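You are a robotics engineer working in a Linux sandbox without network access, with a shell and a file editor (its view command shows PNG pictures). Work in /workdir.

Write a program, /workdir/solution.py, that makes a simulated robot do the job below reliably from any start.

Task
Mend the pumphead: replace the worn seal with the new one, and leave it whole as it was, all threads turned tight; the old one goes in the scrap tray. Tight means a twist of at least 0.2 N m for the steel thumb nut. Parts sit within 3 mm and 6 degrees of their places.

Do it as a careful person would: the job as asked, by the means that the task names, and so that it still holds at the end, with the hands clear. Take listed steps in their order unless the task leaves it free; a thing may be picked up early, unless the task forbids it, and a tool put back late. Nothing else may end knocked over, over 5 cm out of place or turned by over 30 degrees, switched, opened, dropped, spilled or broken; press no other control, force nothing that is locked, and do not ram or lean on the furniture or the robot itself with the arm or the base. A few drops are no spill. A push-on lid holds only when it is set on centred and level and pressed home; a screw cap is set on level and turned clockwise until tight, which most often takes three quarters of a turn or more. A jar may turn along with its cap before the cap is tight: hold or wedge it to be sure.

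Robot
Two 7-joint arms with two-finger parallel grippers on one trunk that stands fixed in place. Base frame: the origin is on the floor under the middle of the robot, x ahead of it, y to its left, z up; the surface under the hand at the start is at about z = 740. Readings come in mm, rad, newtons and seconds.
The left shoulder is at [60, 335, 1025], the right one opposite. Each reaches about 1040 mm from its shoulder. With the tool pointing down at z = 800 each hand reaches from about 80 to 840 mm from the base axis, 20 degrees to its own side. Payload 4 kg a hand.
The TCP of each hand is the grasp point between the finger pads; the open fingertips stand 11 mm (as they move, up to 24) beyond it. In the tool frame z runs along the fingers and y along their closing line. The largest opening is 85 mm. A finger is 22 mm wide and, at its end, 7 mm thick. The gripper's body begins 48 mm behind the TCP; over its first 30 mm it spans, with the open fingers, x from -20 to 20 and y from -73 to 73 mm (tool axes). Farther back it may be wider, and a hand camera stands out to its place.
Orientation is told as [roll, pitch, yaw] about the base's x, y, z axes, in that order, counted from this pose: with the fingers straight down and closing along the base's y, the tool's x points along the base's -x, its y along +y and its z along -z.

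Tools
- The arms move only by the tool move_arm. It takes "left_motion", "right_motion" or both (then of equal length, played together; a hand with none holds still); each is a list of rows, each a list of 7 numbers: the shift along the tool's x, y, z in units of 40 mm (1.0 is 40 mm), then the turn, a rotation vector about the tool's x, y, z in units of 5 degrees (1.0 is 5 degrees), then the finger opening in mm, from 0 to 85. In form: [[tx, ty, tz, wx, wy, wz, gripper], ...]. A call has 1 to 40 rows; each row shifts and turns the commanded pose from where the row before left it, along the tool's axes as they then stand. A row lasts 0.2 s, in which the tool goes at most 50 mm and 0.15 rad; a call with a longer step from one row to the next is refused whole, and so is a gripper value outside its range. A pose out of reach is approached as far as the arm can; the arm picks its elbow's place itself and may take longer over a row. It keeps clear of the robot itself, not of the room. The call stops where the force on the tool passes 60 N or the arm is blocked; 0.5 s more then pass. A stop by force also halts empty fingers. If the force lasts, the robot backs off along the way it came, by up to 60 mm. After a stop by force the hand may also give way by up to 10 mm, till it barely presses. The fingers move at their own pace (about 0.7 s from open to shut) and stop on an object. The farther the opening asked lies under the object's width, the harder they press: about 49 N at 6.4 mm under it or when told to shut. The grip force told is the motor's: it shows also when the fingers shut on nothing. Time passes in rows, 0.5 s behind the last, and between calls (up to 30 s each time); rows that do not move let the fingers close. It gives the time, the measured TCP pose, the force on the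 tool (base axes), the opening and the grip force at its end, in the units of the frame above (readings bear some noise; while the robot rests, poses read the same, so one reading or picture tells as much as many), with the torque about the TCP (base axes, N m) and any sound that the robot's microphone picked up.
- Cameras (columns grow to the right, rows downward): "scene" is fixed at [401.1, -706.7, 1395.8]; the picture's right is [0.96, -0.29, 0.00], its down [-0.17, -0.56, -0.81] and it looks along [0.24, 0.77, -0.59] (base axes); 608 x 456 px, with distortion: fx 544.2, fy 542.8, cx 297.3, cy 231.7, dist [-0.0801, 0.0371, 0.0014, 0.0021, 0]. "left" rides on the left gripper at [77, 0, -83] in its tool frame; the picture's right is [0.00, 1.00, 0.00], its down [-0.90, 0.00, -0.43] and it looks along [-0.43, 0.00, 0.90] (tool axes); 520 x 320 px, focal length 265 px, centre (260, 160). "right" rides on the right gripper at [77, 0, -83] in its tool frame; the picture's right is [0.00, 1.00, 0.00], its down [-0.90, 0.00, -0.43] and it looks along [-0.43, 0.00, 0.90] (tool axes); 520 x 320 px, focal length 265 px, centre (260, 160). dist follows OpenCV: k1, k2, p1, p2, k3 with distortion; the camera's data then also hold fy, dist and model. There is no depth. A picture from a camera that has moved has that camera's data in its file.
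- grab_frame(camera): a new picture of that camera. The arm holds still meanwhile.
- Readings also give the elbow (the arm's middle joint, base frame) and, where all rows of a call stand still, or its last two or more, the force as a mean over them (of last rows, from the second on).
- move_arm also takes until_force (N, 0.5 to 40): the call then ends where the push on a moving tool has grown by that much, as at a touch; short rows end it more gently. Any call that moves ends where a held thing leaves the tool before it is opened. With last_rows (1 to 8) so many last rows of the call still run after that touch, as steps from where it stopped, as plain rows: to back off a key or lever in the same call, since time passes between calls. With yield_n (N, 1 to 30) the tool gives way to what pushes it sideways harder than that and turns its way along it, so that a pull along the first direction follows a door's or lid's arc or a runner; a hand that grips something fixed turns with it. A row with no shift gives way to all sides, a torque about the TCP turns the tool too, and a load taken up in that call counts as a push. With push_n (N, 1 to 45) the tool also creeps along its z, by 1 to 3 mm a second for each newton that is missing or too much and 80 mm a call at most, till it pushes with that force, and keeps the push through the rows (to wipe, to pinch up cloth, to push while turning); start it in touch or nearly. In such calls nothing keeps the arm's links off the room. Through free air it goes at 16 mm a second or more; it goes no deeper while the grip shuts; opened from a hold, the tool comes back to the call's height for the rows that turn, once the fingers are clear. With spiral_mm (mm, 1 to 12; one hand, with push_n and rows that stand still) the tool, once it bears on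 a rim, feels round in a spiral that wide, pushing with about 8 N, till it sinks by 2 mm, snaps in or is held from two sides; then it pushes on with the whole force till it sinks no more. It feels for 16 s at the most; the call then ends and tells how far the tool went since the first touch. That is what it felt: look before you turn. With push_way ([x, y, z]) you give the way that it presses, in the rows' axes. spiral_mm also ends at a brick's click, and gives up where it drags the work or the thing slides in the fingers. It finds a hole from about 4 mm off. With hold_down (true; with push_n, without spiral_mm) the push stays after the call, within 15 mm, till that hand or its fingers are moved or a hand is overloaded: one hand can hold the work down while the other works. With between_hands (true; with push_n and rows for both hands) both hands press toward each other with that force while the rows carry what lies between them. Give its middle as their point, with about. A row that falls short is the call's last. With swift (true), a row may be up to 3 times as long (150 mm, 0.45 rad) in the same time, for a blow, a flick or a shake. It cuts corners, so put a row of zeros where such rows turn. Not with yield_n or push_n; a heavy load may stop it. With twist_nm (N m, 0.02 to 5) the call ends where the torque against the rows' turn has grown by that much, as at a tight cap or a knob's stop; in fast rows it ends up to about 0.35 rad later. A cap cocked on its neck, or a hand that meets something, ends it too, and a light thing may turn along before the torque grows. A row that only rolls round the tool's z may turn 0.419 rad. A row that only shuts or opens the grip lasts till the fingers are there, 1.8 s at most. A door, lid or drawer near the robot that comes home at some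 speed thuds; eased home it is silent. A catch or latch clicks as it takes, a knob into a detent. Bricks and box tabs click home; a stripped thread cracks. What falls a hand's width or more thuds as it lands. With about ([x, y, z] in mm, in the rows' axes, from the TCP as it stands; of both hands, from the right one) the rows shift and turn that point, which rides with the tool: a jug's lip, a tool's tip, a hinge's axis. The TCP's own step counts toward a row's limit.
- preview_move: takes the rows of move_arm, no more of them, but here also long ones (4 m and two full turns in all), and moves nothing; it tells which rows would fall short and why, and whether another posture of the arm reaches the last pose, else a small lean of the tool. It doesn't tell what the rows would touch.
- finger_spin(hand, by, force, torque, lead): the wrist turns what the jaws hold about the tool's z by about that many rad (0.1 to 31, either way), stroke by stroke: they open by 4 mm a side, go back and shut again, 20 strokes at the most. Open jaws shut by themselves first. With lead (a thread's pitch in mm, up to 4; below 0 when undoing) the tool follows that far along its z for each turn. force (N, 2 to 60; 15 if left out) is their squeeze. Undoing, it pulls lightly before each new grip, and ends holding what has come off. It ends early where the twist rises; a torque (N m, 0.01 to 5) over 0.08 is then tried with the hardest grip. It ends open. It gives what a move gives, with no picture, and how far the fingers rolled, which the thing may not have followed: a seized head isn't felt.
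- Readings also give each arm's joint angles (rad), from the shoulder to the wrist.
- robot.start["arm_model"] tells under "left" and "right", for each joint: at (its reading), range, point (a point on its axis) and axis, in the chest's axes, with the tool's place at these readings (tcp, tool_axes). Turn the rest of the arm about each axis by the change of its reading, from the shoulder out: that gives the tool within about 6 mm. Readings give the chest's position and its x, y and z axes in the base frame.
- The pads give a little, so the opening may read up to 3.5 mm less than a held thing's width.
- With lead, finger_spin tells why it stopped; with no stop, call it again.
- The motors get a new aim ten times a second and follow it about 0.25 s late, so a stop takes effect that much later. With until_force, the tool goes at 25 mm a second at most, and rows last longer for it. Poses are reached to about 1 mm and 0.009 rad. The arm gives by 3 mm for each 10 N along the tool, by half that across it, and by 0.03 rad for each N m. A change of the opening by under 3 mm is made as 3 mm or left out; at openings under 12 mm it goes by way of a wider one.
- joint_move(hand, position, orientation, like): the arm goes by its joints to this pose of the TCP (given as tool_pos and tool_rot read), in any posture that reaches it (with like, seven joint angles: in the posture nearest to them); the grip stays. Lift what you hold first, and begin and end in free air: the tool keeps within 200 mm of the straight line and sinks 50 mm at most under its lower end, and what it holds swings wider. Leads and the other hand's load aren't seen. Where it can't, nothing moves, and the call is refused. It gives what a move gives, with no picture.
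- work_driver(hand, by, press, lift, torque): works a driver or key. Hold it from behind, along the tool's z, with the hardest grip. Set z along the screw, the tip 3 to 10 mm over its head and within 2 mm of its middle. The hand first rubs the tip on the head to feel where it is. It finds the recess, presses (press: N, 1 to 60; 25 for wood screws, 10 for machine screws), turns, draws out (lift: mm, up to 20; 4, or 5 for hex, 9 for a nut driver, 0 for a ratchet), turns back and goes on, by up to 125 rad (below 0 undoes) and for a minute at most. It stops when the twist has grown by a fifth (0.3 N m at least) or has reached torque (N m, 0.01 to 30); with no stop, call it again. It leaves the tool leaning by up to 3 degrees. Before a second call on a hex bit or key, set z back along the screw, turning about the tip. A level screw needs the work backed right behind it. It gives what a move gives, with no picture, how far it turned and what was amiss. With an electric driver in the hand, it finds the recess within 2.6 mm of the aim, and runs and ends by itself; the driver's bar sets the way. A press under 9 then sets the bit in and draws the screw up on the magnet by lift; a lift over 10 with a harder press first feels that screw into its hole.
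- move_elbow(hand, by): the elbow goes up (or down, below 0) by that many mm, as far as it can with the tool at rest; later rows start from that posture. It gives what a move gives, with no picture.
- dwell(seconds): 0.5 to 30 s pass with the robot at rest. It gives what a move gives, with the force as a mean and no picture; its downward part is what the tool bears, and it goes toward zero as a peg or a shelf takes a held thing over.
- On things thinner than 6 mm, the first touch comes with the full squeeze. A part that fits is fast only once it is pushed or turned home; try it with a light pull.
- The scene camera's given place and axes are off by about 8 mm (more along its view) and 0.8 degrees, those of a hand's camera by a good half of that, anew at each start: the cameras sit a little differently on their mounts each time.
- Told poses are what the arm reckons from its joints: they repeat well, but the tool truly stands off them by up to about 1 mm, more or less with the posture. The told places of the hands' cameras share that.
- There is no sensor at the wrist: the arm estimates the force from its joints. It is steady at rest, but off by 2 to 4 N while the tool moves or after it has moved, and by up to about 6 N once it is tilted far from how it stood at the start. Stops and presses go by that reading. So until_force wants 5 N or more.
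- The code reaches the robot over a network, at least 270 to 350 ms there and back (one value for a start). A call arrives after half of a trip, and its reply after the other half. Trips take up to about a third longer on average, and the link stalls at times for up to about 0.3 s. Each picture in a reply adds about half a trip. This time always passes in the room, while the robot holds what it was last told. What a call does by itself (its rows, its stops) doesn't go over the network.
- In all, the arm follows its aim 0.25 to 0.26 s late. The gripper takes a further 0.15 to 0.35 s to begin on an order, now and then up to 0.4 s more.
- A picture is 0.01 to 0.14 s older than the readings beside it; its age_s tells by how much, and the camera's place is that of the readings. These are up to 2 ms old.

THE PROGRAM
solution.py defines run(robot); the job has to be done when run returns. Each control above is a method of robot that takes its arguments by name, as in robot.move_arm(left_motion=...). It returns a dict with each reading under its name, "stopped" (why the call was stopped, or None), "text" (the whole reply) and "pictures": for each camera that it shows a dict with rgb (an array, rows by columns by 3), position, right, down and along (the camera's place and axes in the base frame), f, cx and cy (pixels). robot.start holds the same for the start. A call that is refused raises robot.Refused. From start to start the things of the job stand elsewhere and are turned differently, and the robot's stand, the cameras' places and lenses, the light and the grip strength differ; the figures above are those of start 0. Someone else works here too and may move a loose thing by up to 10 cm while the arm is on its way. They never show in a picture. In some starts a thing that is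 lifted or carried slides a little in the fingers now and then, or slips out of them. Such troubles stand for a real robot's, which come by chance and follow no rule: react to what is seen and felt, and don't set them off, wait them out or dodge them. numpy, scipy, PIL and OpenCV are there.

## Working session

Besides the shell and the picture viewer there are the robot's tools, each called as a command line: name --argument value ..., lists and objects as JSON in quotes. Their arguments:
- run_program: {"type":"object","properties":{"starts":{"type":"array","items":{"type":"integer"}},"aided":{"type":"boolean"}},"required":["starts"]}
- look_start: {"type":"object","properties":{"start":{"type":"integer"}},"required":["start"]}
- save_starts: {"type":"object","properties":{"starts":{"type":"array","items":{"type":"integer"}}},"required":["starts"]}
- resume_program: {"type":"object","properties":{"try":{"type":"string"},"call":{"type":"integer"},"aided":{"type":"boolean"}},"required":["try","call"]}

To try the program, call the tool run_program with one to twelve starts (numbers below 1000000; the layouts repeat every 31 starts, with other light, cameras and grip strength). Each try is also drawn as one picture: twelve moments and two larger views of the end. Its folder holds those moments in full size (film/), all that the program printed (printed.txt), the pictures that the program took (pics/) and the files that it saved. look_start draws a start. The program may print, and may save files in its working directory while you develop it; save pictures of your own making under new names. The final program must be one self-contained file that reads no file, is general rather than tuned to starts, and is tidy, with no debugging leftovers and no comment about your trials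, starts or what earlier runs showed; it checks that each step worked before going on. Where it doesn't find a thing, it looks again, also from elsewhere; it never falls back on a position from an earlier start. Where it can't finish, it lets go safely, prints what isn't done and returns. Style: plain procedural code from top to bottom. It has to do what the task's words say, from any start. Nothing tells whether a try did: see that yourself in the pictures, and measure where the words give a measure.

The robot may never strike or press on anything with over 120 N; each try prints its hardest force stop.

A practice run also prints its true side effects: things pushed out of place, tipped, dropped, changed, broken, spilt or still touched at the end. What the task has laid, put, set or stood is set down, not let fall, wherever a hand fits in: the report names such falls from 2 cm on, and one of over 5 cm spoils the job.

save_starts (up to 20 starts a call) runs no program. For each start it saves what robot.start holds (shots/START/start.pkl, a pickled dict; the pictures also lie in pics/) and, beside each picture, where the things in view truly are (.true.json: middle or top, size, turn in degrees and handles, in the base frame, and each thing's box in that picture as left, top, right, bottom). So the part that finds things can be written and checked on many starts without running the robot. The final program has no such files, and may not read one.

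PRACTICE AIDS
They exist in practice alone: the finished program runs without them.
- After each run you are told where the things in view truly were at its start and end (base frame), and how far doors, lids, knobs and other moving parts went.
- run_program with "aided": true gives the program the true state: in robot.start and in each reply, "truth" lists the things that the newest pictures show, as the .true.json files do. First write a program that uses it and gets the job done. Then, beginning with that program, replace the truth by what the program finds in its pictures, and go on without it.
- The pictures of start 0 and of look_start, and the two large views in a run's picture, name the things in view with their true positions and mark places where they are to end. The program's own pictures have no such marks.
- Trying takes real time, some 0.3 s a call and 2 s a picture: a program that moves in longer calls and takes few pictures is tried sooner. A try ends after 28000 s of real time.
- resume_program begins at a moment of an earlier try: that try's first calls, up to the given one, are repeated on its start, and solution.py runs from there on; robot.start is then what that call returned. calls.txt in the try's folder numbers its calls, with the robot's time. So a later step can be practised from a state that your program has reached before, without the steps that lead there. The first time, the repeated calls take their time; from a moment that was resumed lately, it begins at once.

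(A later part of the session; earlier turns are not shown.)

```bash
cd /workdir; wc -l dev/main.py; sed -n 1,420p dev/main.py
```

```text
1262 dev/main.py
"""Replaces the worn seal of the pumphead with the new one.

The hand cameras survey the bench and are calibrated on the pump. The thumb nuts, the clamp bar and
the head block are laid aside, the worn seal goes into the scrap tray and the new one onto the
piston, and the parts go back in reverse order. Each part is found anew before it is taken,
measured in the fingers before it is put down, and looked at afterwards.

Lengths are in mm and angles in degrees. The place of a thing is (centre, axes). A pose of the tool
is (x, y, z, yaw, tilt, cant): the tilt turns it about the closing line of the fingers, and the cant
lifts one finger above the other.
"""
from itertools import product
from types import SimpleNamespace

import cv2
import numpy as np
from scipy.optimize import least_squares
from scipy.spatial.transform import Rotation

UP = np.array([0.0, 0.0, 1.0])
LEVEL = np.eye(3)
CENTRE = (0, 0, 0)

SIDE = {"left": 1, "right": -1}
SHOULDER = {hand: np.array([60.0, 330.0 * side, 1025.0]) for hand, side in SIDE.items()}
REST = {hand: np.array([450.0, 460.0 * side, 1030.0, 60.0 * side, 0, 0]) for hand, side in SIDE.items()}
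POSTURE = [-0.6, 0.35, -0.3, 1.6, 0.1, 1.3, 2.4]  # joint angles at rest: elbow up, nothing turned over
UPPER_ARM, FOREARM = 420.8, 314.4
WRIST = 309.5                       # from the tool point back to the wrist
REACH = 733.0                       # from the shoulder to the wrist
WINDING = np.array([12.0, 322.0])   # the range of the last joint, as a yaw from the arm's direction
TILTS = (-45, 30)                   # beyond these the flange or the camera meets the table
EYE = np.array([77.0, 0.0, -83.0])  # the hand camera in the tool's frame, and where it looks
GAZE = np.array([-0.43, 0.0, 0.9])

CELL = 2.0                          # the map of the bench
CORNER = np.array([250.0, -600.0])
CELLS = np.stack(np.mgrid[:376, :601], -1) * CELL + CORNER

NUT_WIDTH = 26
PITCH = 1.0                         # of the studs' thread
THREAD = 6.5                        # from where a nut starts to where it is tight
CLEARANCE = 16                      # by which the fingers open wider than a part
TWIST = 0.25                        # N m that a tight nut has to resist

now = SimpleNamespace()             # all that the program knows about the robot and the bench


class Mishap(Exception):
    """A step went wrong and can be tried again."""


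class Unfinished(Exception):
    """The job cannot be carried on."""


# ---------------------------------------------------------------- shapes

def circle(radius, z, face, x=0.0, wall=False):
    """Edge points of a level circle, each with its tangent and the normals of its two faces."""
    angle = np.linspace(0, 2 * np.pi, max(12, int(radius * 3)), endpoint=False)
    out = np.stack([np.cos(angle), np.sin(angle), 0 * angle], 1)
    flat = np.tile(UP * face, (len(angle), 1))
    return np.stack([out * radius + [x, 0, z], np.cross(UP, out), flat, out if wall else flat], 1)


def outline(length, width, z, face, corner=3.0, step=4.0):
    """Edge points of a level rectangle, without its rounded corners."""
    points = []
    for out in np.array([[1, 0, 0], [-1, 0, 0], [0, 1, 0], [0, -1, 0]], float):
        along = np.cross(UP, out)
        away, half = (length / 2, width / 2) if out[0] else (width / 2, length / 2)
        for s in np.linspace(corner - half, half - corner, int(2 * half / step)):
            points.append([out * away + along * s + UP * z, along, UP * face, out])
    return np.array(points)


def block(low, high, step=6.0):
    """Points on the surface of a box."""
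    ticks = [np.linspace(a, b, int(np.ceil((b - a) / step)) + 1) for a, b in zip(low, high)]
    points = np.stack(np.meshgrid(*ticks), -1).reshape(-1, 3)
    return points[(np.isclose(points, low) | np.isclose(points, high)).any(1)]


def drilled_block(length, width, height):
    """Edges of a block with two holes for the studs."""
    return np.vstack([edge for face in (1, -1) for edge in (
        outline(length, width, face * height / 2, face),
        circle(3.35, face * height / 2, face, 25), circle(3.35, face * height / 2, face, -25))])


def part(size, edges, marks, tips, seat=None, bite=2.3, round=False, body=None):
    """A loose thing, described from its centre.

    The marks tell which colour it shows where, and it is spotted by the first of them. It can lie
    tipped about its x axis by any of the tips. Its seat is counted from the pump's foot, and the
    fingertips reach past its centre by the bite.
    """
    size, edges = np.array(size, float), np.vstack(edges)
    colour, mark = next(iter(marks.items()), (None, CENTRE))
    body = np.vstack(body) if body else edges[:, 0] if round else block(-size / 2, size / 2)
    return SimpleNamespace(size=size, edges=edges, marks=marks, colour=colour, mark=np.array(mark, float),
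                           tips=tips, seat=seat, bite=bite, round=round, body=body)


NUT_TOP = np.vstack([circle(3.3, 7.5, 1), circle(12.3, 7.5, 1, wall=True)])
NUT = [NUT_TOP, circle(12.9, -1.5, -1, wall=True), circle(7, -7.5, -1),
       circle(3.2, 7.5, 1), circle(3.2, -7.5, -1), circle(3.3, -7.5, -1)]  # the dark hole counts twice
SEAL = [circle(3.3, 4.5, 1), circle(5.3, 4.5, 1), circle(6.9, 4.5, 1), circle(8.9, 4.5, 1, wall=True),
        circle(8.7, -4.5, -1, wall=True), circle(3.3, -4.5, -1)]
PARTS = {
    "inlet nut": part((26, 26, 15), NUT, {}, (0, 45, 90, 180), (25, 0, 102.5), bite=4.0, round=True),
    "outlet nut": part((26, 26, 15), NUT, {}, (0, 45, 90, 180), (-25, 0, 102.5), bite=4.0, round=True),
    "clamp bar": part((70, 22, 9), [drilled_block(69.5, 21.6, 9)], {"blue": CENTRE}, (0, 90), (0, 0, 90.5)),
    "head block": part((100, 34, 30), [drilled_block(69.9, 33.8, 30), circle(9.2, -15, -1)],
                       {"blue": (46, 0, 0), "red": (-46, 0, 0)}, (0, 90, -90, 180), (0, 0, 71), bite=6.0,
                       body=[block((-35, -17, -15), (35, 17, 15)), block((-50, -5, -5), (50, 5, 5))]),
    "worn seal": part((18, 18, 9), SEAL, {"brown": CENTRE}, (0, 45, 90, 180), (0, 0, 68.5), round=True),
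    "new seal": part((18, 18, 9), SEAL, {"yellow": CENTRE}, (0, 45, 90, 180), (0, 0, 68.5), round=True),
    "scrap tray": part((120, 90, 22), [outline(119.5, 89.5, 11, 1, 10), outline(115, 85.5, 11, 1, 10)],
                       {"red": CENTRE}, (0,)),
}
BOARD = (170, 200, 8)
NUTS = ("inlet nut", "outlet nut")

# The fixed body of the pump as (x, length, width, height): plate, drive, wash housing, backup ring,
# piston and studs. Its x axis points to the blue inlet.
PUMP_BODY = [(0, 150, 90, 8), (0, 84, 54, 42), (0, 70, 34, 56), (0, 18, 18, 64), (0, 6, 6, 77),
             (25, 6, 6, 108), (-25, 6, 6, 108)]
SCREW = circle(4.3, 0, 1)
LANDMARKS = ([(SCREW, np.array([x, y, 8.5])) for x in (-63, 63) for y in (-33, 33)]
             + [(NUT_TOP, np.array(PARTS[name].seat)) for name in NUTS])


def shifted(edges, by):
    return edges + np.array([by, [0, 0, 0], [0, 0, 0], [0, 0, 0]], float)


BASE_EDGES = np.vstack([outline(150, 90, 8, 1, step=6), outline(84, 54, 42, 1, step=6)]
                       + [shifted(*landmark) for landmark in LANDMARKS[:4]])
PUMP_EDGES = np.vstack([BASE_EDGES] + [shifted(*landmark) for landmark in LANDMARKS[4:]])


def finger_length(opening):
    """How far the fingertips stand beyond the tool point."""
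    return np.sqrt(57 ** 2 - (opening / 2 - 5.5) ** 2) - 32.7


def finger_shape(opening, side):
    tip, y = finger_length(opening), opening / 2
    return np.vstack([block((-11, y, tip - 38), (11, y + 7, tip), 5.5),
                      block((-11, y + 2, tip - 38), (11, y + 14, tip - 18), 7),
                      block((-18, y + 2, -60), (18, y + 30, tip - 42), 8)]) * [1, side, 1]


def hand_shape(opening):
    """Points on the fingers, the gripper's body, the flange and the camera, in the tool's frame."""
    return np.vstack([finger_shape(opening, 1), finger_shape(opening, -1),
                      block((-20, -73, -78), (20, 73, -48), 9), block((-48, -48, -220), (48, 48, -78), 12),
                      block((50, -25, -125), (105, 25, -68), 9)])


def turn(axis, angle):
    return Rotation.from_euler(axis, angle, degrees=True).as_matrix()


def heading(vector):
    return np.degrees(np.arctan2(vector[..., 1], vector[..., 0]))


def wrapped(angle):
    return (angle + 180) % 360 - 180


# ---------------------------------------------------------------- the map of the bench

def disc(radius):
    size = 2 * int(radius / CELL) + 1
    return cv2.getStructuringElement(cv2.MORPH_ELLIPSE, (size, size))


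def trimmed(cells, radius):
    """The cells without their specks and narrow strips."""
    return cv2.morphologyEx(np.uint8(cells), cv2.MORPH_OPEN, disc(radius)) > 0


def cell_of(points):
    index = np.rint((points[..., :2] - CORNER) / CELL).astype(int)
    return index[..., 0].clip(0, CELLS.shape[0] - 1), index[..., 1].clip(0, CELLS.shape[1] - 1)


def footprint(points):
    """The cells under the convex hull of the points."""
    corners = np.rint((points[:, 1::-1] - CORNER[::-1]) / CELL * 16).astype(np.int32)
    mask = np.zeros(CELLS.shape[:2], np.uint8)
    return cv2.fillConvexPoly(mask, cv2.convexHull(corners), 1, shift=4) > 0


def rectangle(place, length, width, x=0.0):
    corners = np.array([[x + a * length / 2, b * width / 2, 0] for a in (-1, 1) for b in (-1, 1)])
    return footprint(place[0] + corners @ place[1].T)


def relief(without=None):
    """The height of all that is known to stand on the bench, but for one part and the held one."""
    height = now.ground + np.float32(now.table)
    pump = now.pump[now.hand]
    for x, length, width, top in PUMP_BODY:
        height[rectangle(pump, length, width, x)] = now.table + top
    for name, (centre, axes) in now.place.items():
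        if name == without or (now.hold and name == now.hold.name):
            continue
        points = centre + PARTS[name].body @ axes.T
        under = footprint(points)
        if name == "scrap tray":
            floor = rectangle((centre, axes), 108, 78)
            height[floor] = np.maximum(height[floor], points[:, 2].min() + 4)
            under &= ~floor
        height[under] = np.maximum(height[under], points[:, 2].max())
    return height


def headroom(poses, shape, height, margin):
    """How far a shape on the tool stays above the relief at each pose, with a margin to the sides."""
    poses = np.atleast_2d(poses)
    points = shape @ tool_axes(poses).transpose(0, 2, 1) + poses[:, None, :3]
    return (points[..., 2] - cv2.dilate(height, disc(margin))[cell_of(points)]).min(1)


def in_sight(eye, point, height):
    line = np.linspace(point, eye, 120)[2:]
    return (line[:, 2] >= height[cell_of(line)]).all()


def map_bench(views):
    """Sorts the bench into bare table, the parts board and tall things such as the leaflet."""
    points = np.dstack([CELLS, np.full(CELLS.shape[:2], now.table)])
    seen, bare, board, red = np.any([[sample(view, mask, points) for mask in (
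        view.clear, view.colour["table"], view.colour["board"], view.colour["red"])] for view in views], 0)
    bare = trimmed(bare, 6)
    known = rectangle(now.pump[now.hand], 156, 96) | trimmed(red, 6)

    count, labels, stats, _ = cv2.connectedComponentsWithStats(np.uint8(trimmed(board & ~bare & ~known, 6)))
    for label in range(1, count):
        if stats[label, cv2.CC_STAT_AREA] * CELL ** 2 > 10000:
            middle, _, yaw = cv2.minAreaRect(np.float32(CELLS[labels == label]))
            fits = [fit(views, outline(*BOARD, 1, step=8), (np.r_[middle, now.table], turn("z", yaw + way)),
                        (12, 12, 0, 0, 0, 6), 2000) for way in (0, 90)]
            now.ground[rectangle(max(fits, key=lambda found: found.gain).place, *BOARD[:2])] = BOARD[2]

    tall = trimmed(seen & ~bare & ~known & (now.ground == 0), 24)
    rise = np.zeros(CELLS.shape[1])
    for row, cells in zip(now.ground, tall):  # they are taken to lean steeply away from the robot
        rise = np.minimum(rise + 1.9 * CELL, 270) * cells
        row[cells] = rise[cells]
    now.tall = cv2.dilate(np.uint8(tall), disc(4)) > 0
    now.bare = ~trimmed(~bare, 16)


# ---------------------------------------------------------------- moving

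def pose_at(point, yaw, tilt=0.0, cant=0.0):
    return np.r_[point[:3], yaw, tilt, cant]


def tool_axes(pose):
    return turn("ZYX", pose[..., 3:] * [1, -1, 1]) @ turn("y", 180)


def measured(hand):
    axes = Rotation.from_euler("xyz", now.reading[hand + "_tool_rot"]).as_matrix() @ turn("y", 180)
    return np.array(now.reading[hand + "_tool_pos"], float), axes


def opening_of(hand):
    return now.reading[hand + "_opening"]


def pose_of(hand):
    """The commanded pose. The last joint tells how far round the yaw has gone."""
    position, axes = now.aim[hand]
    winding = 180 - np.degrees(now.reading[hand + "_joint angles"][6])
    rough = heading(position - SHOULDER[hand]) + SIDE[hand] * winding
    yaw, pitch, cant = Rotation.from_matrix(axes @ turn("y", 180)).as_euler("ZYX", degrees=True)
    return pose_at(position, rough + wrapped(yaw - rough), -pitch, cant)


def yaw_range(hand, point):
    return np.sort(heading(point[:3] - SHOULDER[hand]) + SIDE[hand] * WINDING)


def hand_for(point):
    return min(SIDE, key=lambda hand: np.linalg.norm(point - SHOULDER[hand]))


def wrist_of(hand, poses):
    return poses[:, :3] - WRIST * tool_axes(poses)[:, :, 2] - SHOULDER[hand]


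def wrist_bend(hand, poses):
    """The angle between the forearm and the tool, with the elbow up."""
    wrist = wrist_of(hand, poses)
    span = np.linalg.norm(wrist, axis=1)
    cosine = np.clip((FOREARM ** 2 + span ** 2 - UPPER_ARM ** 2) / (2 * FOREARM * span), -1, 1)
    droop = np.degrees(np.arccos(cosine) - np.arcsin(wrist[:, 2] / span))
    forearm = turn("ZY", np.c_[heading(wrist), droop])[:, :, 0]
    return np.degrees(np.arccos((forearm * tool_axes(poses)[:, :, 2]).sum(1)))


def in_reach(hand, poses):
    wrist = wrist_of(hand, poses)
    winding = SIDE[hand] * (poses[:, 3] - heading(wrist))
    return ((np.linalg.norm(wrist, axis=1) <= REACH) & (np.linalg.norm(wrist[:, :2], axis=1) >= 260)
            & (winding >= WINDING[0] - 1) & (winding <= WINDING[1] + 1) & (wrist_bend(hand, poses) < 108))


def pulled_into_reach(hand, poses):
    wrist = wrist_of(hand, poses)
    most = np.sqrt(REACH ** 2 - wrist[:, 2] ** 2)
    share = np.maximum(0, 1 - most / np.linalg.norm(wrist[:, :2], axis=1))
    return poses - np.pad(wrist[:, :2] * share[:, None], ((0, 0), (0, 4)))


def raised(poses, by):
    return poses + np.multiply.outer(by, [0, 0, 1, 0, 0, 0])


def play(hand, steps, **options):
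    """Runs steps (shift in mm and turn in degrees, along the tool's axes). Tells if they were stopped."""
    rows = [[*map(float, np.divide(step, [40, 40, 40, 5, 5, 5])), float(now.grip[hand])] for step in steps]
    now.reading = now.robot.move_arm(**{hand + "_motion": rows}, **options)
    stopped = now.reading["stopped"]
    position, axes = now.aim[hand]
    for step in steps:
        position = position + axes @ step[:3]
        axes = axes @ Rotation.from_rotvec(step[3:], degrees=True).as_matrix()
    fell_short = stopped or "out of reach" in now.reading["text"]
    now.aim[hand] = measured(hand) if fell_short else (position, axes)
    if now.hold and ("left the tool" in (stopped or "") or opening_of(hand) < now.hold.width * 0.7):
        name, now.hold, position = now.hold.name, None, measured(hand)[0]
        now.place[name] = np.r_[position[:2], relief(name)[cell_of(position)] + PARTS[name].size[2] / 2], LEVEL
        raise Mishap("it slipped out of the fingers")
    if stopped and not options:
        raise Mishap("the arm was stopped: " + stopped)
    return bool(stopped)


def follow(hand, poses, **options):
    """Goes through the poses, one a row, as far as it gets."""
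    for first in range(0, len(poses), 40):
        position, axes = now.aim[hand]
        steps = []
        for pose in poses[first:first + 40]:
            twist = Rotation.from_matrix(axes.T @ tool_axes(pose)).as_rotvec(degrees=True)
            steps.append(np.r_[axes.T @ (pose[:3] - position), twist])
            position, axes = pose[:3], tool_axes(pose)
        if play(hand, steps, **options) or "out of reach" in now.reading["text"]:
            return


def between(start, goal, step):
    rows = max(1, np.linalg.norm((goal - start)[:3]) / step, np.linalg.norm((goal - start)[3:]) / 7)
    return np.linspace(start, goal, int(np.ceil(rows)) + 1)[1:]


def glide(hand, goal, step=30.0):
    """Goes straight through free air, and lets the aim follow where the tool really lands."""
    follow(hand, pulled_into_reach(hand, between(pose_of(hand), goal, step)))
    position, axes = now.aim[hand]
    real_position, real_axes = measured(hand)
    error = Rotation.from_matrix(real_axes @ axes.T).as_rotvec()
    share = 0.3 if np.linalg.norm(real_position - position) < 3.5 else 0.9
    now.aim[hand] = (position + share * (real_position - position),
                     Rotation.from_rotvec(share * error).as_matrix() @ axes)


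def lower(hand, goal, past=0.0, force=7.0):
    """Goes down to a pose, or past it, until it touches. Tells how far above the pose it ended."""
    follow(hand, between(pose_of(hand), raised(goal, -past), 2.5), until_force=force)
    position, axes = measured(hand)
    askew = Rotation.from_matrix(axes.T @ tool_axes(goal)).magnitude()
    if np.linalg.norm(position[:2] - goal[:2]) > 6 or askew > np.radians(5):
        raise Mishap("the arm could not take the pose for it")
    return position[2] - goal[2]


def set_fingers(hand, opening):
    now.grip[hand] = opening
    play(hand, np.zeros((2, 6)))


def roll(hand, yaw, rise=0.0, **options):
    """Turns the tool about its own axis to a yaw. Tells if it was stopped."""
    angle = pose_of(hand)[3] - yaw
    rows = max(1, int(np.ceil(abs(angle) / 23)))
    return play(hand, np.tile([0, 0, -rise / rows, 0, 0, angle / rows], (rows, 1)), **options)


def unfold(hand):
    """Brings an arm to rest by its joints, in the posture that all other moves count on."""
    now.reading = now.robot.joint_move(hand=hand, position=REST[hand][:3].tolist(),
                                       orientation=np.radians([0, 0, REST[hand][3]]).tolist(), like=POSTURE)
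    now.aim[hand] = measured(hand)


def held_shape(hold):
    return hold.offset + PARTS[hold.name].body @ held_axes(hold).T


def held_axes(hold):
    return turn("YZX", [hold.lean + 180, hold.facing, hold.tip])


def safe_height(hand, poses):
    """The height at which hand and load clear everything at these poses."""
    shape = hand_shape(min(85.0, max(opening_of(hand), now.grip[hand])))
    if now.hold:
        shape = np.vstack([shape, held_shape(now.hold)])
    height = np.maximum(relief(), now.table + 30) if now.pump else np.float32(now.ground + now.table + 150)
    return (np.atleast_2d(poses)[:, 2] + 9 - headroom(poses, shape, height, 14)).max()
```

```bash
cd /workdir; sed -n 420,860p dev/main.py
```

```text
    return (np.atleast_2d(poses)[:, 2] + 9 - headroom(poses, shape, height, 14)).max()


def travel(hand, goal, opening=None):
    """Goes up, across and down to the goal, or to the lowest safe height above it."""
    if now.hand != hand:
        travel(now.hand, REST[now.hand])
        now.hand = hand
    start = pose_of(hand)
    goal = raised(goal, max(0, safe_height(hand, goal) - goal[2]))
    way = pulled_into_reach(hand, np.vstack([start, between(start, goal, 8)]))
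    over = safe_height(hand, way)
    if over > start[2] + 1:
        glide(hand, raised(start, over - start[2]), 8 if now.hold else 16)
    if opening is not None:
        now.grip[hand] = opening
    glide(hand, raised(goal, max(0, over - goal[2])), 20 if now.hold else 35)
    if over > goal[2] + 1:
        glide(hand, goal, 20)


# ---------------------------------------------------------------- seeing

def shades(rgb):
    """Red against green, blue against green and brightness, all as logarithms."""
    log = np.log(cv2.GaussianBlur(rgb.astype(np.float32), (0, 0), 1.0) + 10)
    return np.dstack([log[..., 0] - log[..., 1], log[..., 2] - log[..., 1], log[..., 1]])


def table_shade(rgb):
    """The shade of the green table, which fills most of a picture taken from high up."""
    pixels = shades(rgb)[:185].reshape(-1, 3)
    pixels = pixels[pixels[:, 2] > np.log(70)]
    greenness = -pixels[:, 0] - pixels[:, 1]
    return np.median(pixels[greenness > np.percentile(greenness, 40)], 0)


def mount_camera(view, mount):
    """Corrects the told place of the camera by a shift and a turn along its own axes."""
    view.eye = view.told_eye + view.told_axes @ mount[:3]
    view.axes = view.told_axes @ Rotation.from_rotvec(mount[3:], degrees=True).as_matrix()


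def project(view, points):
    local = (points - view.eye) @ view.axes
    return view.focal * local[..., :2] / np.maximum(local[..., 2:], 1.0) + view.middle


def sample(view, mask, points):
    """Reads a mask of the picture where these points show."""
    pixels = np.float32(project(view, points)).reshape(-1, points.shape[-2], 2)
    return cv2.remap(np.uint8(mask), pixels, None, cv2.INTER_NEAREST) > 0


def develop(hand, picture):
    """Makes a view of a picture: its camera, what the fingers leave clear, its colours and its edges."""
    view = SimpleNamespace(
        hand=hand, focal=picture["f"], middle=np.array([picture["cx"], picture["cy"]]) - 0.5,
        told_eye=np.array(picture["position"], float),
        told_axes=np.array([picture["right"], picture["down"], picture["along"]], float).T)
    mount_camera(view, now.mount[hand])
    rgb = picture["rgb"]

    clear = np.ones(rgb.shape[:2], np.uint8)
    position, axes = measured(hand)
    for side in (1, -1):
        corners = project(view, position + finger_shape(min(85.0, opening_of(hand)), side) @ axes.T)
        cv2.fillConvexPoly(clear, cv2.convexHull(np.rint(corners).astype(np.int32)), 0)
    view.clear = cv2.erode(clear, np.ones((3, 3) if now.mount[hand].any() else (25, 25))) > 0

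    red, blue, light = np.moveaxis(shades(rgb) - now.shade[hand], -1, 0)
    view.colour = {name: mask & view.clear for name, mask in {
        "table": (np.hypot(red, blue) < 0.06) & (light > -0.7),
        "board": (abs(red - 0.03) < 0.06) & (blue - red > 0.04) & (blue < 0.25) & (light < -0.25),
        "yellow": (blue < -0.25) & (red > 0.05) & (red < -blue),
        "brown": (red > 0.17) & (red < 0.45) & (blue < -0.03) & (blue > -red) & (light < -0.5),
        "blue": (blue > 0.32) & (red < -0.1),
        "red": (red > 0.6) & (blue > -0.2)}.items()}

    large = cv2.resize(rgb, None, fx=2, fy=2, interpolation=cv2.INTER_CUBIC).astype(np.float32)
    log = np.log(cv2.GaussianBlur(large, (0, 0), 1.2) + 40)
    dx, dy = cv2.Sobel(log, cv2.CV_32F, 1, 0) / 4, cv2.Sobel(log, cv2.CV_32F, 0, 1) / 4
    xx, xy, yy = (dx * dx).sum(2), (dx * dy).sum(2), (dy * dy).sum(2)
    crest = cv2.dilate(np.sqrt(xx + yy), np.ones((7, 7))) + 0.08
    view.edges = np.dstack([xx, xy, yy, crest]) * np.kron(view.clear, np.ones((2, 2), np.float32))[..., None]
    return view


def look(hand):
    return develop(hand, now.robot.grab_frame(camera=hand)["pictures"][hand])


def match(views, edges, centres, axes):
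    """Rates places of a model by the edges that the views show along it.

    The gain is for comparing places. The quality, from 0 to 1, is the share of edges found in the
    direction in which the fewest are found.
    """
    gain = found = wanted = 0
    for view in views:
        local = np.float32(edges.transpose(1, 0, 2))[:, None] @ np.float32(axes.transpose(0, 2, 1) @ view.axes)
        point = local[0] + np.float32((centres - view.eye) @ view.axes)[:, None]
        ray = point / np.maximum(point[..., 2:], 1)
        shows = np.minimum(np.einsum("mni,mni->mn", local[2], ray), np.einsum("mni,mni->mn", local[3], ray)) < -0.1
        x, y = np.moveaxis(local[1, ..., :2] - ray[..., :2] * local[1, ..., 2:], -1, 0)
        x, y = (x, y) / (np.hypot(x, y) + 1e-6)
        pixel = np.float32((ray[..., :2] * view.focal + view.middle) * 2 + 0.5)
        xx, xy, yy, crest = np.moveaxis(cv2.remap(view.edges, pixel, None, cv2.INTER_LINEAR), -1, 0)
        along = xx * x * x + 2 * xy * x * y + yy * y * y
        edge = np.maximum(np.sqrt(np.maximum(xx + yy - along, 0)) - np.sqrt(np.maximum(along, 0)), 0)
        edge = (edge / (edge + 0.12) + 2 * edge / np.maximum(crest, 0.08)) / 3
        shows &= crest > 0
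        gain = gain + ((edge - 0.15) * shows).mean(1) / len(views)
        ways = np.stack([x ** 4, y ** 4, (x + y) ** 4 / 4, (x - y) ** 4 / 4]) * shows
        found, wanted = found + (ways * edge).sum(2), wanted + ways.sum(2)
    return gain, (found / (wanted + len(edges) / 100)).min(0)


def fit(views, edges, place, spread, tries, shift_axes=LEVEL, turn_axes=LEVEL):
    """Finds the place of a model that matches best, within a spread of three shifts and three turns."""
    spread = np.array(spread, float)
    size = np.linalg.norm(edges[:, 0], axis=1).max()
    step = np.minimum(spread, np.repeat([1.5, np.degrees(2 / size)], 3))
    step[:3] = np.maximum(step[:3], spread[:3] / 5)
    centres, axes = np.array(place[0], float)[None], place[1][None]
    for parents, children, width in [(1, tries, spread)] + [
            (max(3, min(tries // 100, 40) >> k), 24, step * 0.75 ** k) for k in range(10)]:
        centres, axes = (np.repeat(a[:parents], children, 0) for a in (centres, axes))
        noise = now.random.uniform(-1, 1, (len(centres), 6)) * width
        noise[::children] = 0
        centres = centres + noise[:, :3] @ shift_axes.T
        axes = Rotation.from_rotvec(noise[:, 3:] @ turn_axes.T, degrees=True).as_matrix() @ axes
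        gain, quality = np.hstack([match(views, edges, centres[i:i + 500], axes[i:i + 500])
                                   for i in range(0, len(centres), 500)])
        best = np.arange(len(gain))
        if width is not spread:
            best = best[::children] + gain.reshape(-1, children).argmax(1)
        best = best[np.argsort(-gain[best])]
        centres, axes, gain, quality = centres[best], axes[best], gain[best], quality[best]
    return SimpleNamespace(place=(centres[0], axes[0]), gain=gain[0], quality=quality[0])


def spots(view, colour):
    """Pixels at the middles of a colour's patches or, for bare steel, of compact things with edges."""
    if colour:
        patches = cv2.morphologyEx(np.uint8(view.colour[colour]), cv2.MORPH_CLOSE, np.ones((9, 9)))
        _, _, stats, middles = cv2.connectedComponentsWithStats(patches)
        order = np.argsort(-stats[1:, cv2.CC_STAT_AREA])
        return middles[1:][order][stats[1:, cv2.CC_STAT_AREA][order] >= 15]
    tensor = cv2.resize(view.edges[..., :3], None, fx=0.5, fy=0.5, interpolation=cv2.INTER_AREA)
    tensor = tensor / (tensor[..., :1] + tensor[..., 2:] + 0.02)
    sigma = 9 * view.focal / (view.eye[2] - now.table)
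    xx, xy, yy = np.moveaxis(cv2.GaussianBlur(tensor, (0, 0), sigma), -1, 0)
    compact = (xx + yy) / 2 - np.hypot((xx - yy) / 2, xy)
    rows, columns = np.nonzero((compact == cv2.dilate(compact, np.ones((15, 15)))) & (compact > 0.03))
    return np.stack([columns, rows], 1)[np.argsort(-compact[rows, columns])]


def cast(view, pixels, height, rise):
    """Follows the pixels' rays until they are only the rise above the relief."""
    rays = np.c_[(pixels - view.middle) / view.focal, np.ones(len(pixels))] @ view.axes.T
    levels = np.linspace(view.eye[2] - rise, now.table - 0.1, 300)
    points = view.eye + rays[:, None] * ((levels + rise - view.eye[2]) / rays[:, 2:])[..., None]
    return points[np.arange(len(pixels)), (height[cell_of(points)] >= levels).argmax(1)]


def candidates(name, view):
    """For each spot that might be the mark of a part, the points on its ray where the mark could be."""
    thing = PARTS[name]
    pixels, height = spots(view, thing.colour), relief(name)
    lows = cast(view, pixels, height, thing.size[2] / 2)
    highs = cast(view, pixels, cv2.dilate(height, disc(thing.size[0] / 2)), thing.size[2] / 2)
    return [np.linspace(low, high, int(np.linalg.norm(high - low) / 24 + 1.5)) for low, high in zip(lows, highs)
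            if 280 < low[0] < 900 and abs(low[1]) < 540 and not now.tall[cell_of(low)]]


def has_colour(name, views, place):
    """Tells whether the views show one of the part's marks where it would be, or no colour on bare steel."""
    def share(colour, mark):
        around = block([-4] * 3, [4] * 3, 2) * (6 if name == "scrap tray" else 1)
        return max(sample(view, view.colour[colour], place[0] + place[1] @ mark + around).mean() for view in views)

    if PARTS[name].marks:
        return any(share(colour, mark) > 0.1 for colour, mark in PARTS[name].marks.items())
    return all(share(colour, CENTRE) < 0.3 for colour in ("yellow", "brown", "blue", "red"))


def is_other_part(name, centre):
    return any(np.linalg.norm(centre - place[0]) < (14 if name in NUTS and other in NUTS else 8)
               for other, place in now.place.items() if other not in (name, "scrap tray"))


def can_rest(name, place, slack):
    """Tells whether a part would be borne by something at this place without sinking into it."""
    points = place[0] + PARTS[name].body @ place[1].T
    height, cells = relief(name), cell_of(points)
    below = cv2.dilate(height, disc(slack / 2))[cell_of(place[0])]
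    return (place[0][2] - below < PARTS[name].size[0] / 2 + slack
            and (points[:, 2] - cv2.erode(height, disc(10))[cells]).min() > -slack
            and (points[:, 2] - cv2.dilate(height, disc(6))[cells]).min() < slack + 6)


def best_of(name, views, fits, slack):
    """The fits that can be this part, the best first."""
    return sorted((found for found in fits if has_colour(name, views, found.place)
                   and not is_other_part(name, found.place[0]) and can_rest(name, found.place, slack)),
                  key=lambda found: -found.gain)


def identify(name, view, rays):
    """Fits a part on its way down onto its seat, and along each ray in the ways it can lie."""
    thing = PARTS[name]
    fits = []
    if thing.seat:
        seat, axes = seat_of(name, view.hand)
        fits.append(fit([view], thing.edges, (seat + UP * 25, axes), (3, 3, 26, 0, 0, 3), 3000))
    edges = shifted(thing.edges, -thing.mark)
    slack = 15 if name == "scrap tray" else 7
    for point in [point for ray in rays for point in ray]:
        sight = Rotation.align_vectors([point - view.eye], [UP])[0].as_matrix()
        for tip in thing.tips:
            spin = 0 if thing.round and tip % 180 == 0 else 180
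            found = fit([view], edges, (point, turn("x", tip)), (slack, slack, 14, 0, 0, spin),
                        (5000 if thing.round else 10000) if spin else 1000, sight)
            found.place = found.place[0] - found.place[1] @ thing.mark, found.place[1]
            fits.append(found)
    return best_of(name, [view], fits, 12)


def look_at(name, point, other_than=None):
    """Takes a close picture of a point with the nearer hand, from a side that has a clear sight of it."""
    hand = hand_for(point)
    yaws = np.arange(*yaw_range(hand, point), 10)
    poses = np.array([pose_at(point + UP * (65 + PARTS[name].size[0] / 2), yaw) for yaw in yaws])
    poses = pulled_into_reach(hand, poses)
    poses = raised(poses, np.maximum(0, 12 - headroom(poses, hand_shape(60), relief(), 14)))
    poses = pulled_into_reach(hand, poses)
    axes = tool_axes(poses)
    eyes = poses[:, :3] + axes @ EYE
    distance = np.linalg.norm(point - eyes, axis=1)
    off_axis = np.arccos(((point - eyes) * (axes @ GAZE)).sum(1) / distance)
    height = relief(name)
    top = point + UP * PARTS[name].size[2] / 2
    hidden = [np.mean([not in_sight(eye, top + side, height) for side in block((-7, -7, 0), (7, 7, 0), 14)])
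              for eye in eyes]
    cost = distance / 50 + 3 * off_axis + abs(yaws - pose_of(hand)[3]) / 200 + 6 * np.array(hidden)
    if other_than:
        cost += 5 * (np.linalg.norm(eyes - other_than.eye, axis=1) < 85)
    travel(hand, poses[cost.argmin()], 60)
    return look(hand)


def fits_near(name, view, point, radius):
    rays = [ray for ray in candidates(name, view) if np.linalg.norm(ray - point, axis=1).min() < radius]
    return identify(name, view, rays[:6])


def inspect(name, view, first):
    """Fits a part anew with a second picture from another side. Gives None if nothing is there."""
    thing = PARTS[name]
    views = [view, look_at(name, first.place[0], view)]
    mark = first.place[0] + first.place[1] @ thing.mark
    guesses = [first] + [found for view in views for found in fits_near(name, view, mark, 22)[:3]]
    wobble = 20 if thing.round else 10
    fits = [fit(views, thing.edges, guess.place, (4, 4, 5, wobble, wobble, 4), 3000) for guess in guesses]
    if thing.round:
        centre = max(fits, key=lambda found: found.gain).place[0]
        fits.append(fit(views, thing.edges, (centre, LEVEL), (4, 4, 4, 180, 180, 180), 20000))
    fits = best_of(name, views, fits, 5)
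    if not fits:
        return None
    found = fit(views, thing.edges, fits[0].place, (1, 1, 2, 4, 4, 2), 1000)
    centre, axes = found.place
    if name == "clamp bar" and axes[2, 2] < 0:
        found.place = centre, axes = centre, axes @ turn("x", 180)
    level = fit(views, thing.edges, (centre, turn("z", heading(axes[:, 0]))), (2, 2, 4, 0, 0, 2), 1000)
    found = level if level.gain > (0.92 if axes[2, 2] > 0.95 else 1.0) * found.gain else found
    return found if found.quality > 0.2 and found.gain > 0.1 else None


def confirm(name, view):
    """Tells if a part that has not been disturbed is still where it was."""
    thing = PARTS[name]
    found = fit([view], thing.edges, now.place[name], (4, 4, 0, 0, 0, 0 if thing.round else 5), 1000)
    if found.quality < (0.2 if is_seated(name) else 0.3) or not has_colour(name, [view], found.place):
        return False
    now.place[name] = found.place
    return True


def track_pump(view):
    """Follows the pump if a knock has shifted it."""
    centre, axes = now.pump[view.hand]
    still = fit([view], BASE_EDGES, (centre, axes), (0.3, 0.3, 0, 0, 0, 0.2), 50)
    moved = fit([view], BASE_EDGES, (centre, axes), (8, 8, 0, 0, 0, 6), 3000)
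    if moved.quality > 0.2 and moved.gain > 1.25 * still.gain:
        seated = [name for name in now.place if is_seated(name)]
        shift, twist = moved.place[0] - centre, moved.place[1] @ axes.T
        now.pump = {hand: (centre + shift, twist @ axes) for hand, (centre, axes) in now.pump.items()}
        now.place.update({name: seat_of(name, view.hand) for name in seated})


def search(name, view, centre):
    """Yields what inspections find: first in the given view, then from stations ever farther away."""
    fits = [found for found in fits_near(name, view, centre, 130) if found.quality > 0.2]
    if fits:
        yield inspect(name, view, fits[0])
    stations = [np.array([x, y, now.table + 180]) for x in (380, 540, 700) for y in (-390, -130, 130, 390)]
    stations.sort(key=lambda station: np.linalg.norm(station - centre))
    for station in [centre * [1, 1, 0] + UP * (now.table + 180)] + stations:
        hand = hand_for(station)
        for winding in (15, 195):
            yaw = heading(station - SHOULDER[hand]) + SIDE[hand] * winding
            travel(hand, pose_at(station, yaw), 85)
            wide, tried = look(hand), []
            for found in identify(name, wide, candidates(name, wide)[:12]):
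                point = found.place[0]
                if found.quality > 0.2 and len(tried) < 2 and all(np.linalg.norm(point - t) > 30 for t in tried):
                    tried.append(point)
                    view = look_at(name, point)
                    yield inspect(name, view, (fits_near(name, view, point, 50) + [found])[0])


def find(name):
    """Finds a part where it is thought to be, or else searches. A faint fit counts only if none is clear."""
    centre = now.place[name][0]
    view = look_at(name, centre)
    if np.linalg.norm((centre - now.pump[view.hand][0])[:2]) < 40:
        track_pump(view)
    if name in now.sure and confirm(name, view):
        return
    fits = []
    for found in filter(None, search(name, view, centre)):
        fits.append(found)
        if found.gain > 0.135:
            break
    if not fits:
        raise Unfinished(f"the {name} was not found")
    now.place[name] = max(fits, key=lambda found: found.gain).place
    now.sure.add(name)


# ---------------------------------------------------------------- getting to know the bench

def seat_of(name, hand):
    centre, axes = now.pump[hand]
    return centre + axes @ PARTS[name].seat, axes


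def find_pump(views):
    """The pump is the blue patch round which its edges fit best; the leaflet only shows pictures of it."""
    flat = np.full(CELLS.shape[:2], now.table)
    fits = [fit([view], PUMP_EDGES, (point - UP * 92, LEVEL), (14, 14, 6, 0, 0, 90), 15000)
            for view in views for point in cast(view, spots(view, "blue")[:3], flat, 92)]
    best = max(fits, key=lambda found: found.quality, default=None)
    return best.place if best and best.quality > 0.24 else None


def survey():
    """Looks the bench over from high up with both hands, until the pump is found."""
    views = [develop(hand, now.robot.start["pictures"][hand]) for hand in SIDE]
    for hand in SIDE:
        unfold(hand)
    for y, twist in ((150, 15), (20, 60), (300, 100)):
        fresh = []
        for hand in SIDE:
            for x in (670, 470):
                station = np.array([x, y * SIDE[hand], now.table + 235])
                travel(hand, pose_at(station, heading(station - SHOULDER[hand]) + SIDE[hand] * twist))
                fresh.append(look(hand))
        views += fresh
        place = find_pump(fresh)
        if place:
            now.pump = {hand: (place[0] * [1, 1, 0] + UP * now.table, place[1]) for hand in SIDE}
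            now.place = {name: seat_of(name, now.hand) for name in ("head block", "clamp bar") + NUTS}
            return views
    raise Unfinished("the pump was not found")


def circle_pump(hand, windings):
    """Takes pictures of the pump from all round."""
    centre = now.pump[hand][0]
    views = []
    for winding in windings:
        yaw = heading(centre - SHOULDER[hand]) + SIDE[hand] * winding
        travel(hand, pose_at(centre + UP * 160, yaw), 70)
        views.append(look(hand))
    return views


def feel_height():
    """Touches the top of a nut, which tells the height of the table."""
    hand = hand_for(now.pump[now.hand][0])
    nut = min((now.place[name][0] for name in NUTS), key=lambda at: np.linalg.norm(at - SHOULDER[hand]))
    pose = pose_at(nut + UP * (7.5 + finger_length(0)), pose_of(hand)[3])
    travel(hand, raised(pose, 15), 0)
    set_fingers(hand, 0)
    error = lower(hand, pose, past=15)
    if abs(error) > 12:
        raise Unfinished("the pump is not where it was seen")
    glide(hand, raised(pose, 25))
    now.table += error
    now.pump = {hand: (centre + UP * error, axes) for hand, (centre, axes) in now.pump.items()}


def calibrate(hand, views):
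    """Solves for the camera's mount and the pump's place from its screws and nuts. Tells if that worked."""
    height = relief()
    sightings = []
    for view in views:
        centre, axes = fit([view], PUMP_EDGES, now.pump[hand], (14, 14, 10, 0, 0, 3), 8000).place
        for edges, at in LANDMARKS:
            if edges is SCREW and not in_sight(view.eye, now.pump[hand][0] + now.pump[hand][1] @ at, height):
                continue
            found = fit([view], edges, (centre + axes @ at, LEVEL), (2, 2, 0, 0, 0, 0), 200)
            if found.quality > 0.35:
                at, seen = at + UP * edges[0, 0, 2], found.place[0] + UP * edges[0, 0, 2]
                sightings.append((view, at, project(view, seen)))
    if len(sightings) < 12:
        return False

    def pump_of(x):
        return now.pump[hand][0] + [x[6], x[7], 0], turn("z", x[8]) @ now.pump[hand][1]

    def misses(x):
        centre, axes = pump_of(x)
        for view in views:
            mount_camera(view, x[:6])
        errors = [project(view, centre + axes @ at) - pixel for view, at, pixel in sightings]
        return np.r_[np.ravel(errors), x[:6] * [0.03, 0.03, 0.03, 0.3, 0.3, 0.3]]

    rough = least_squares(misses, np.zeros(9), loss="soft_l1").x
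    best = least_squares(misses, rough, loss="cauchy", f_scale=0.4).x
    if np.median(abs(misses(best))) > 0.5:
        return False
    now.mount[hand], now.pump[hand] = best[:6], pump_of(best)
    return True


def face_inlet(views):
    """Turns the pump's x axis toward its blue inlet, away from the red outlet."""
```

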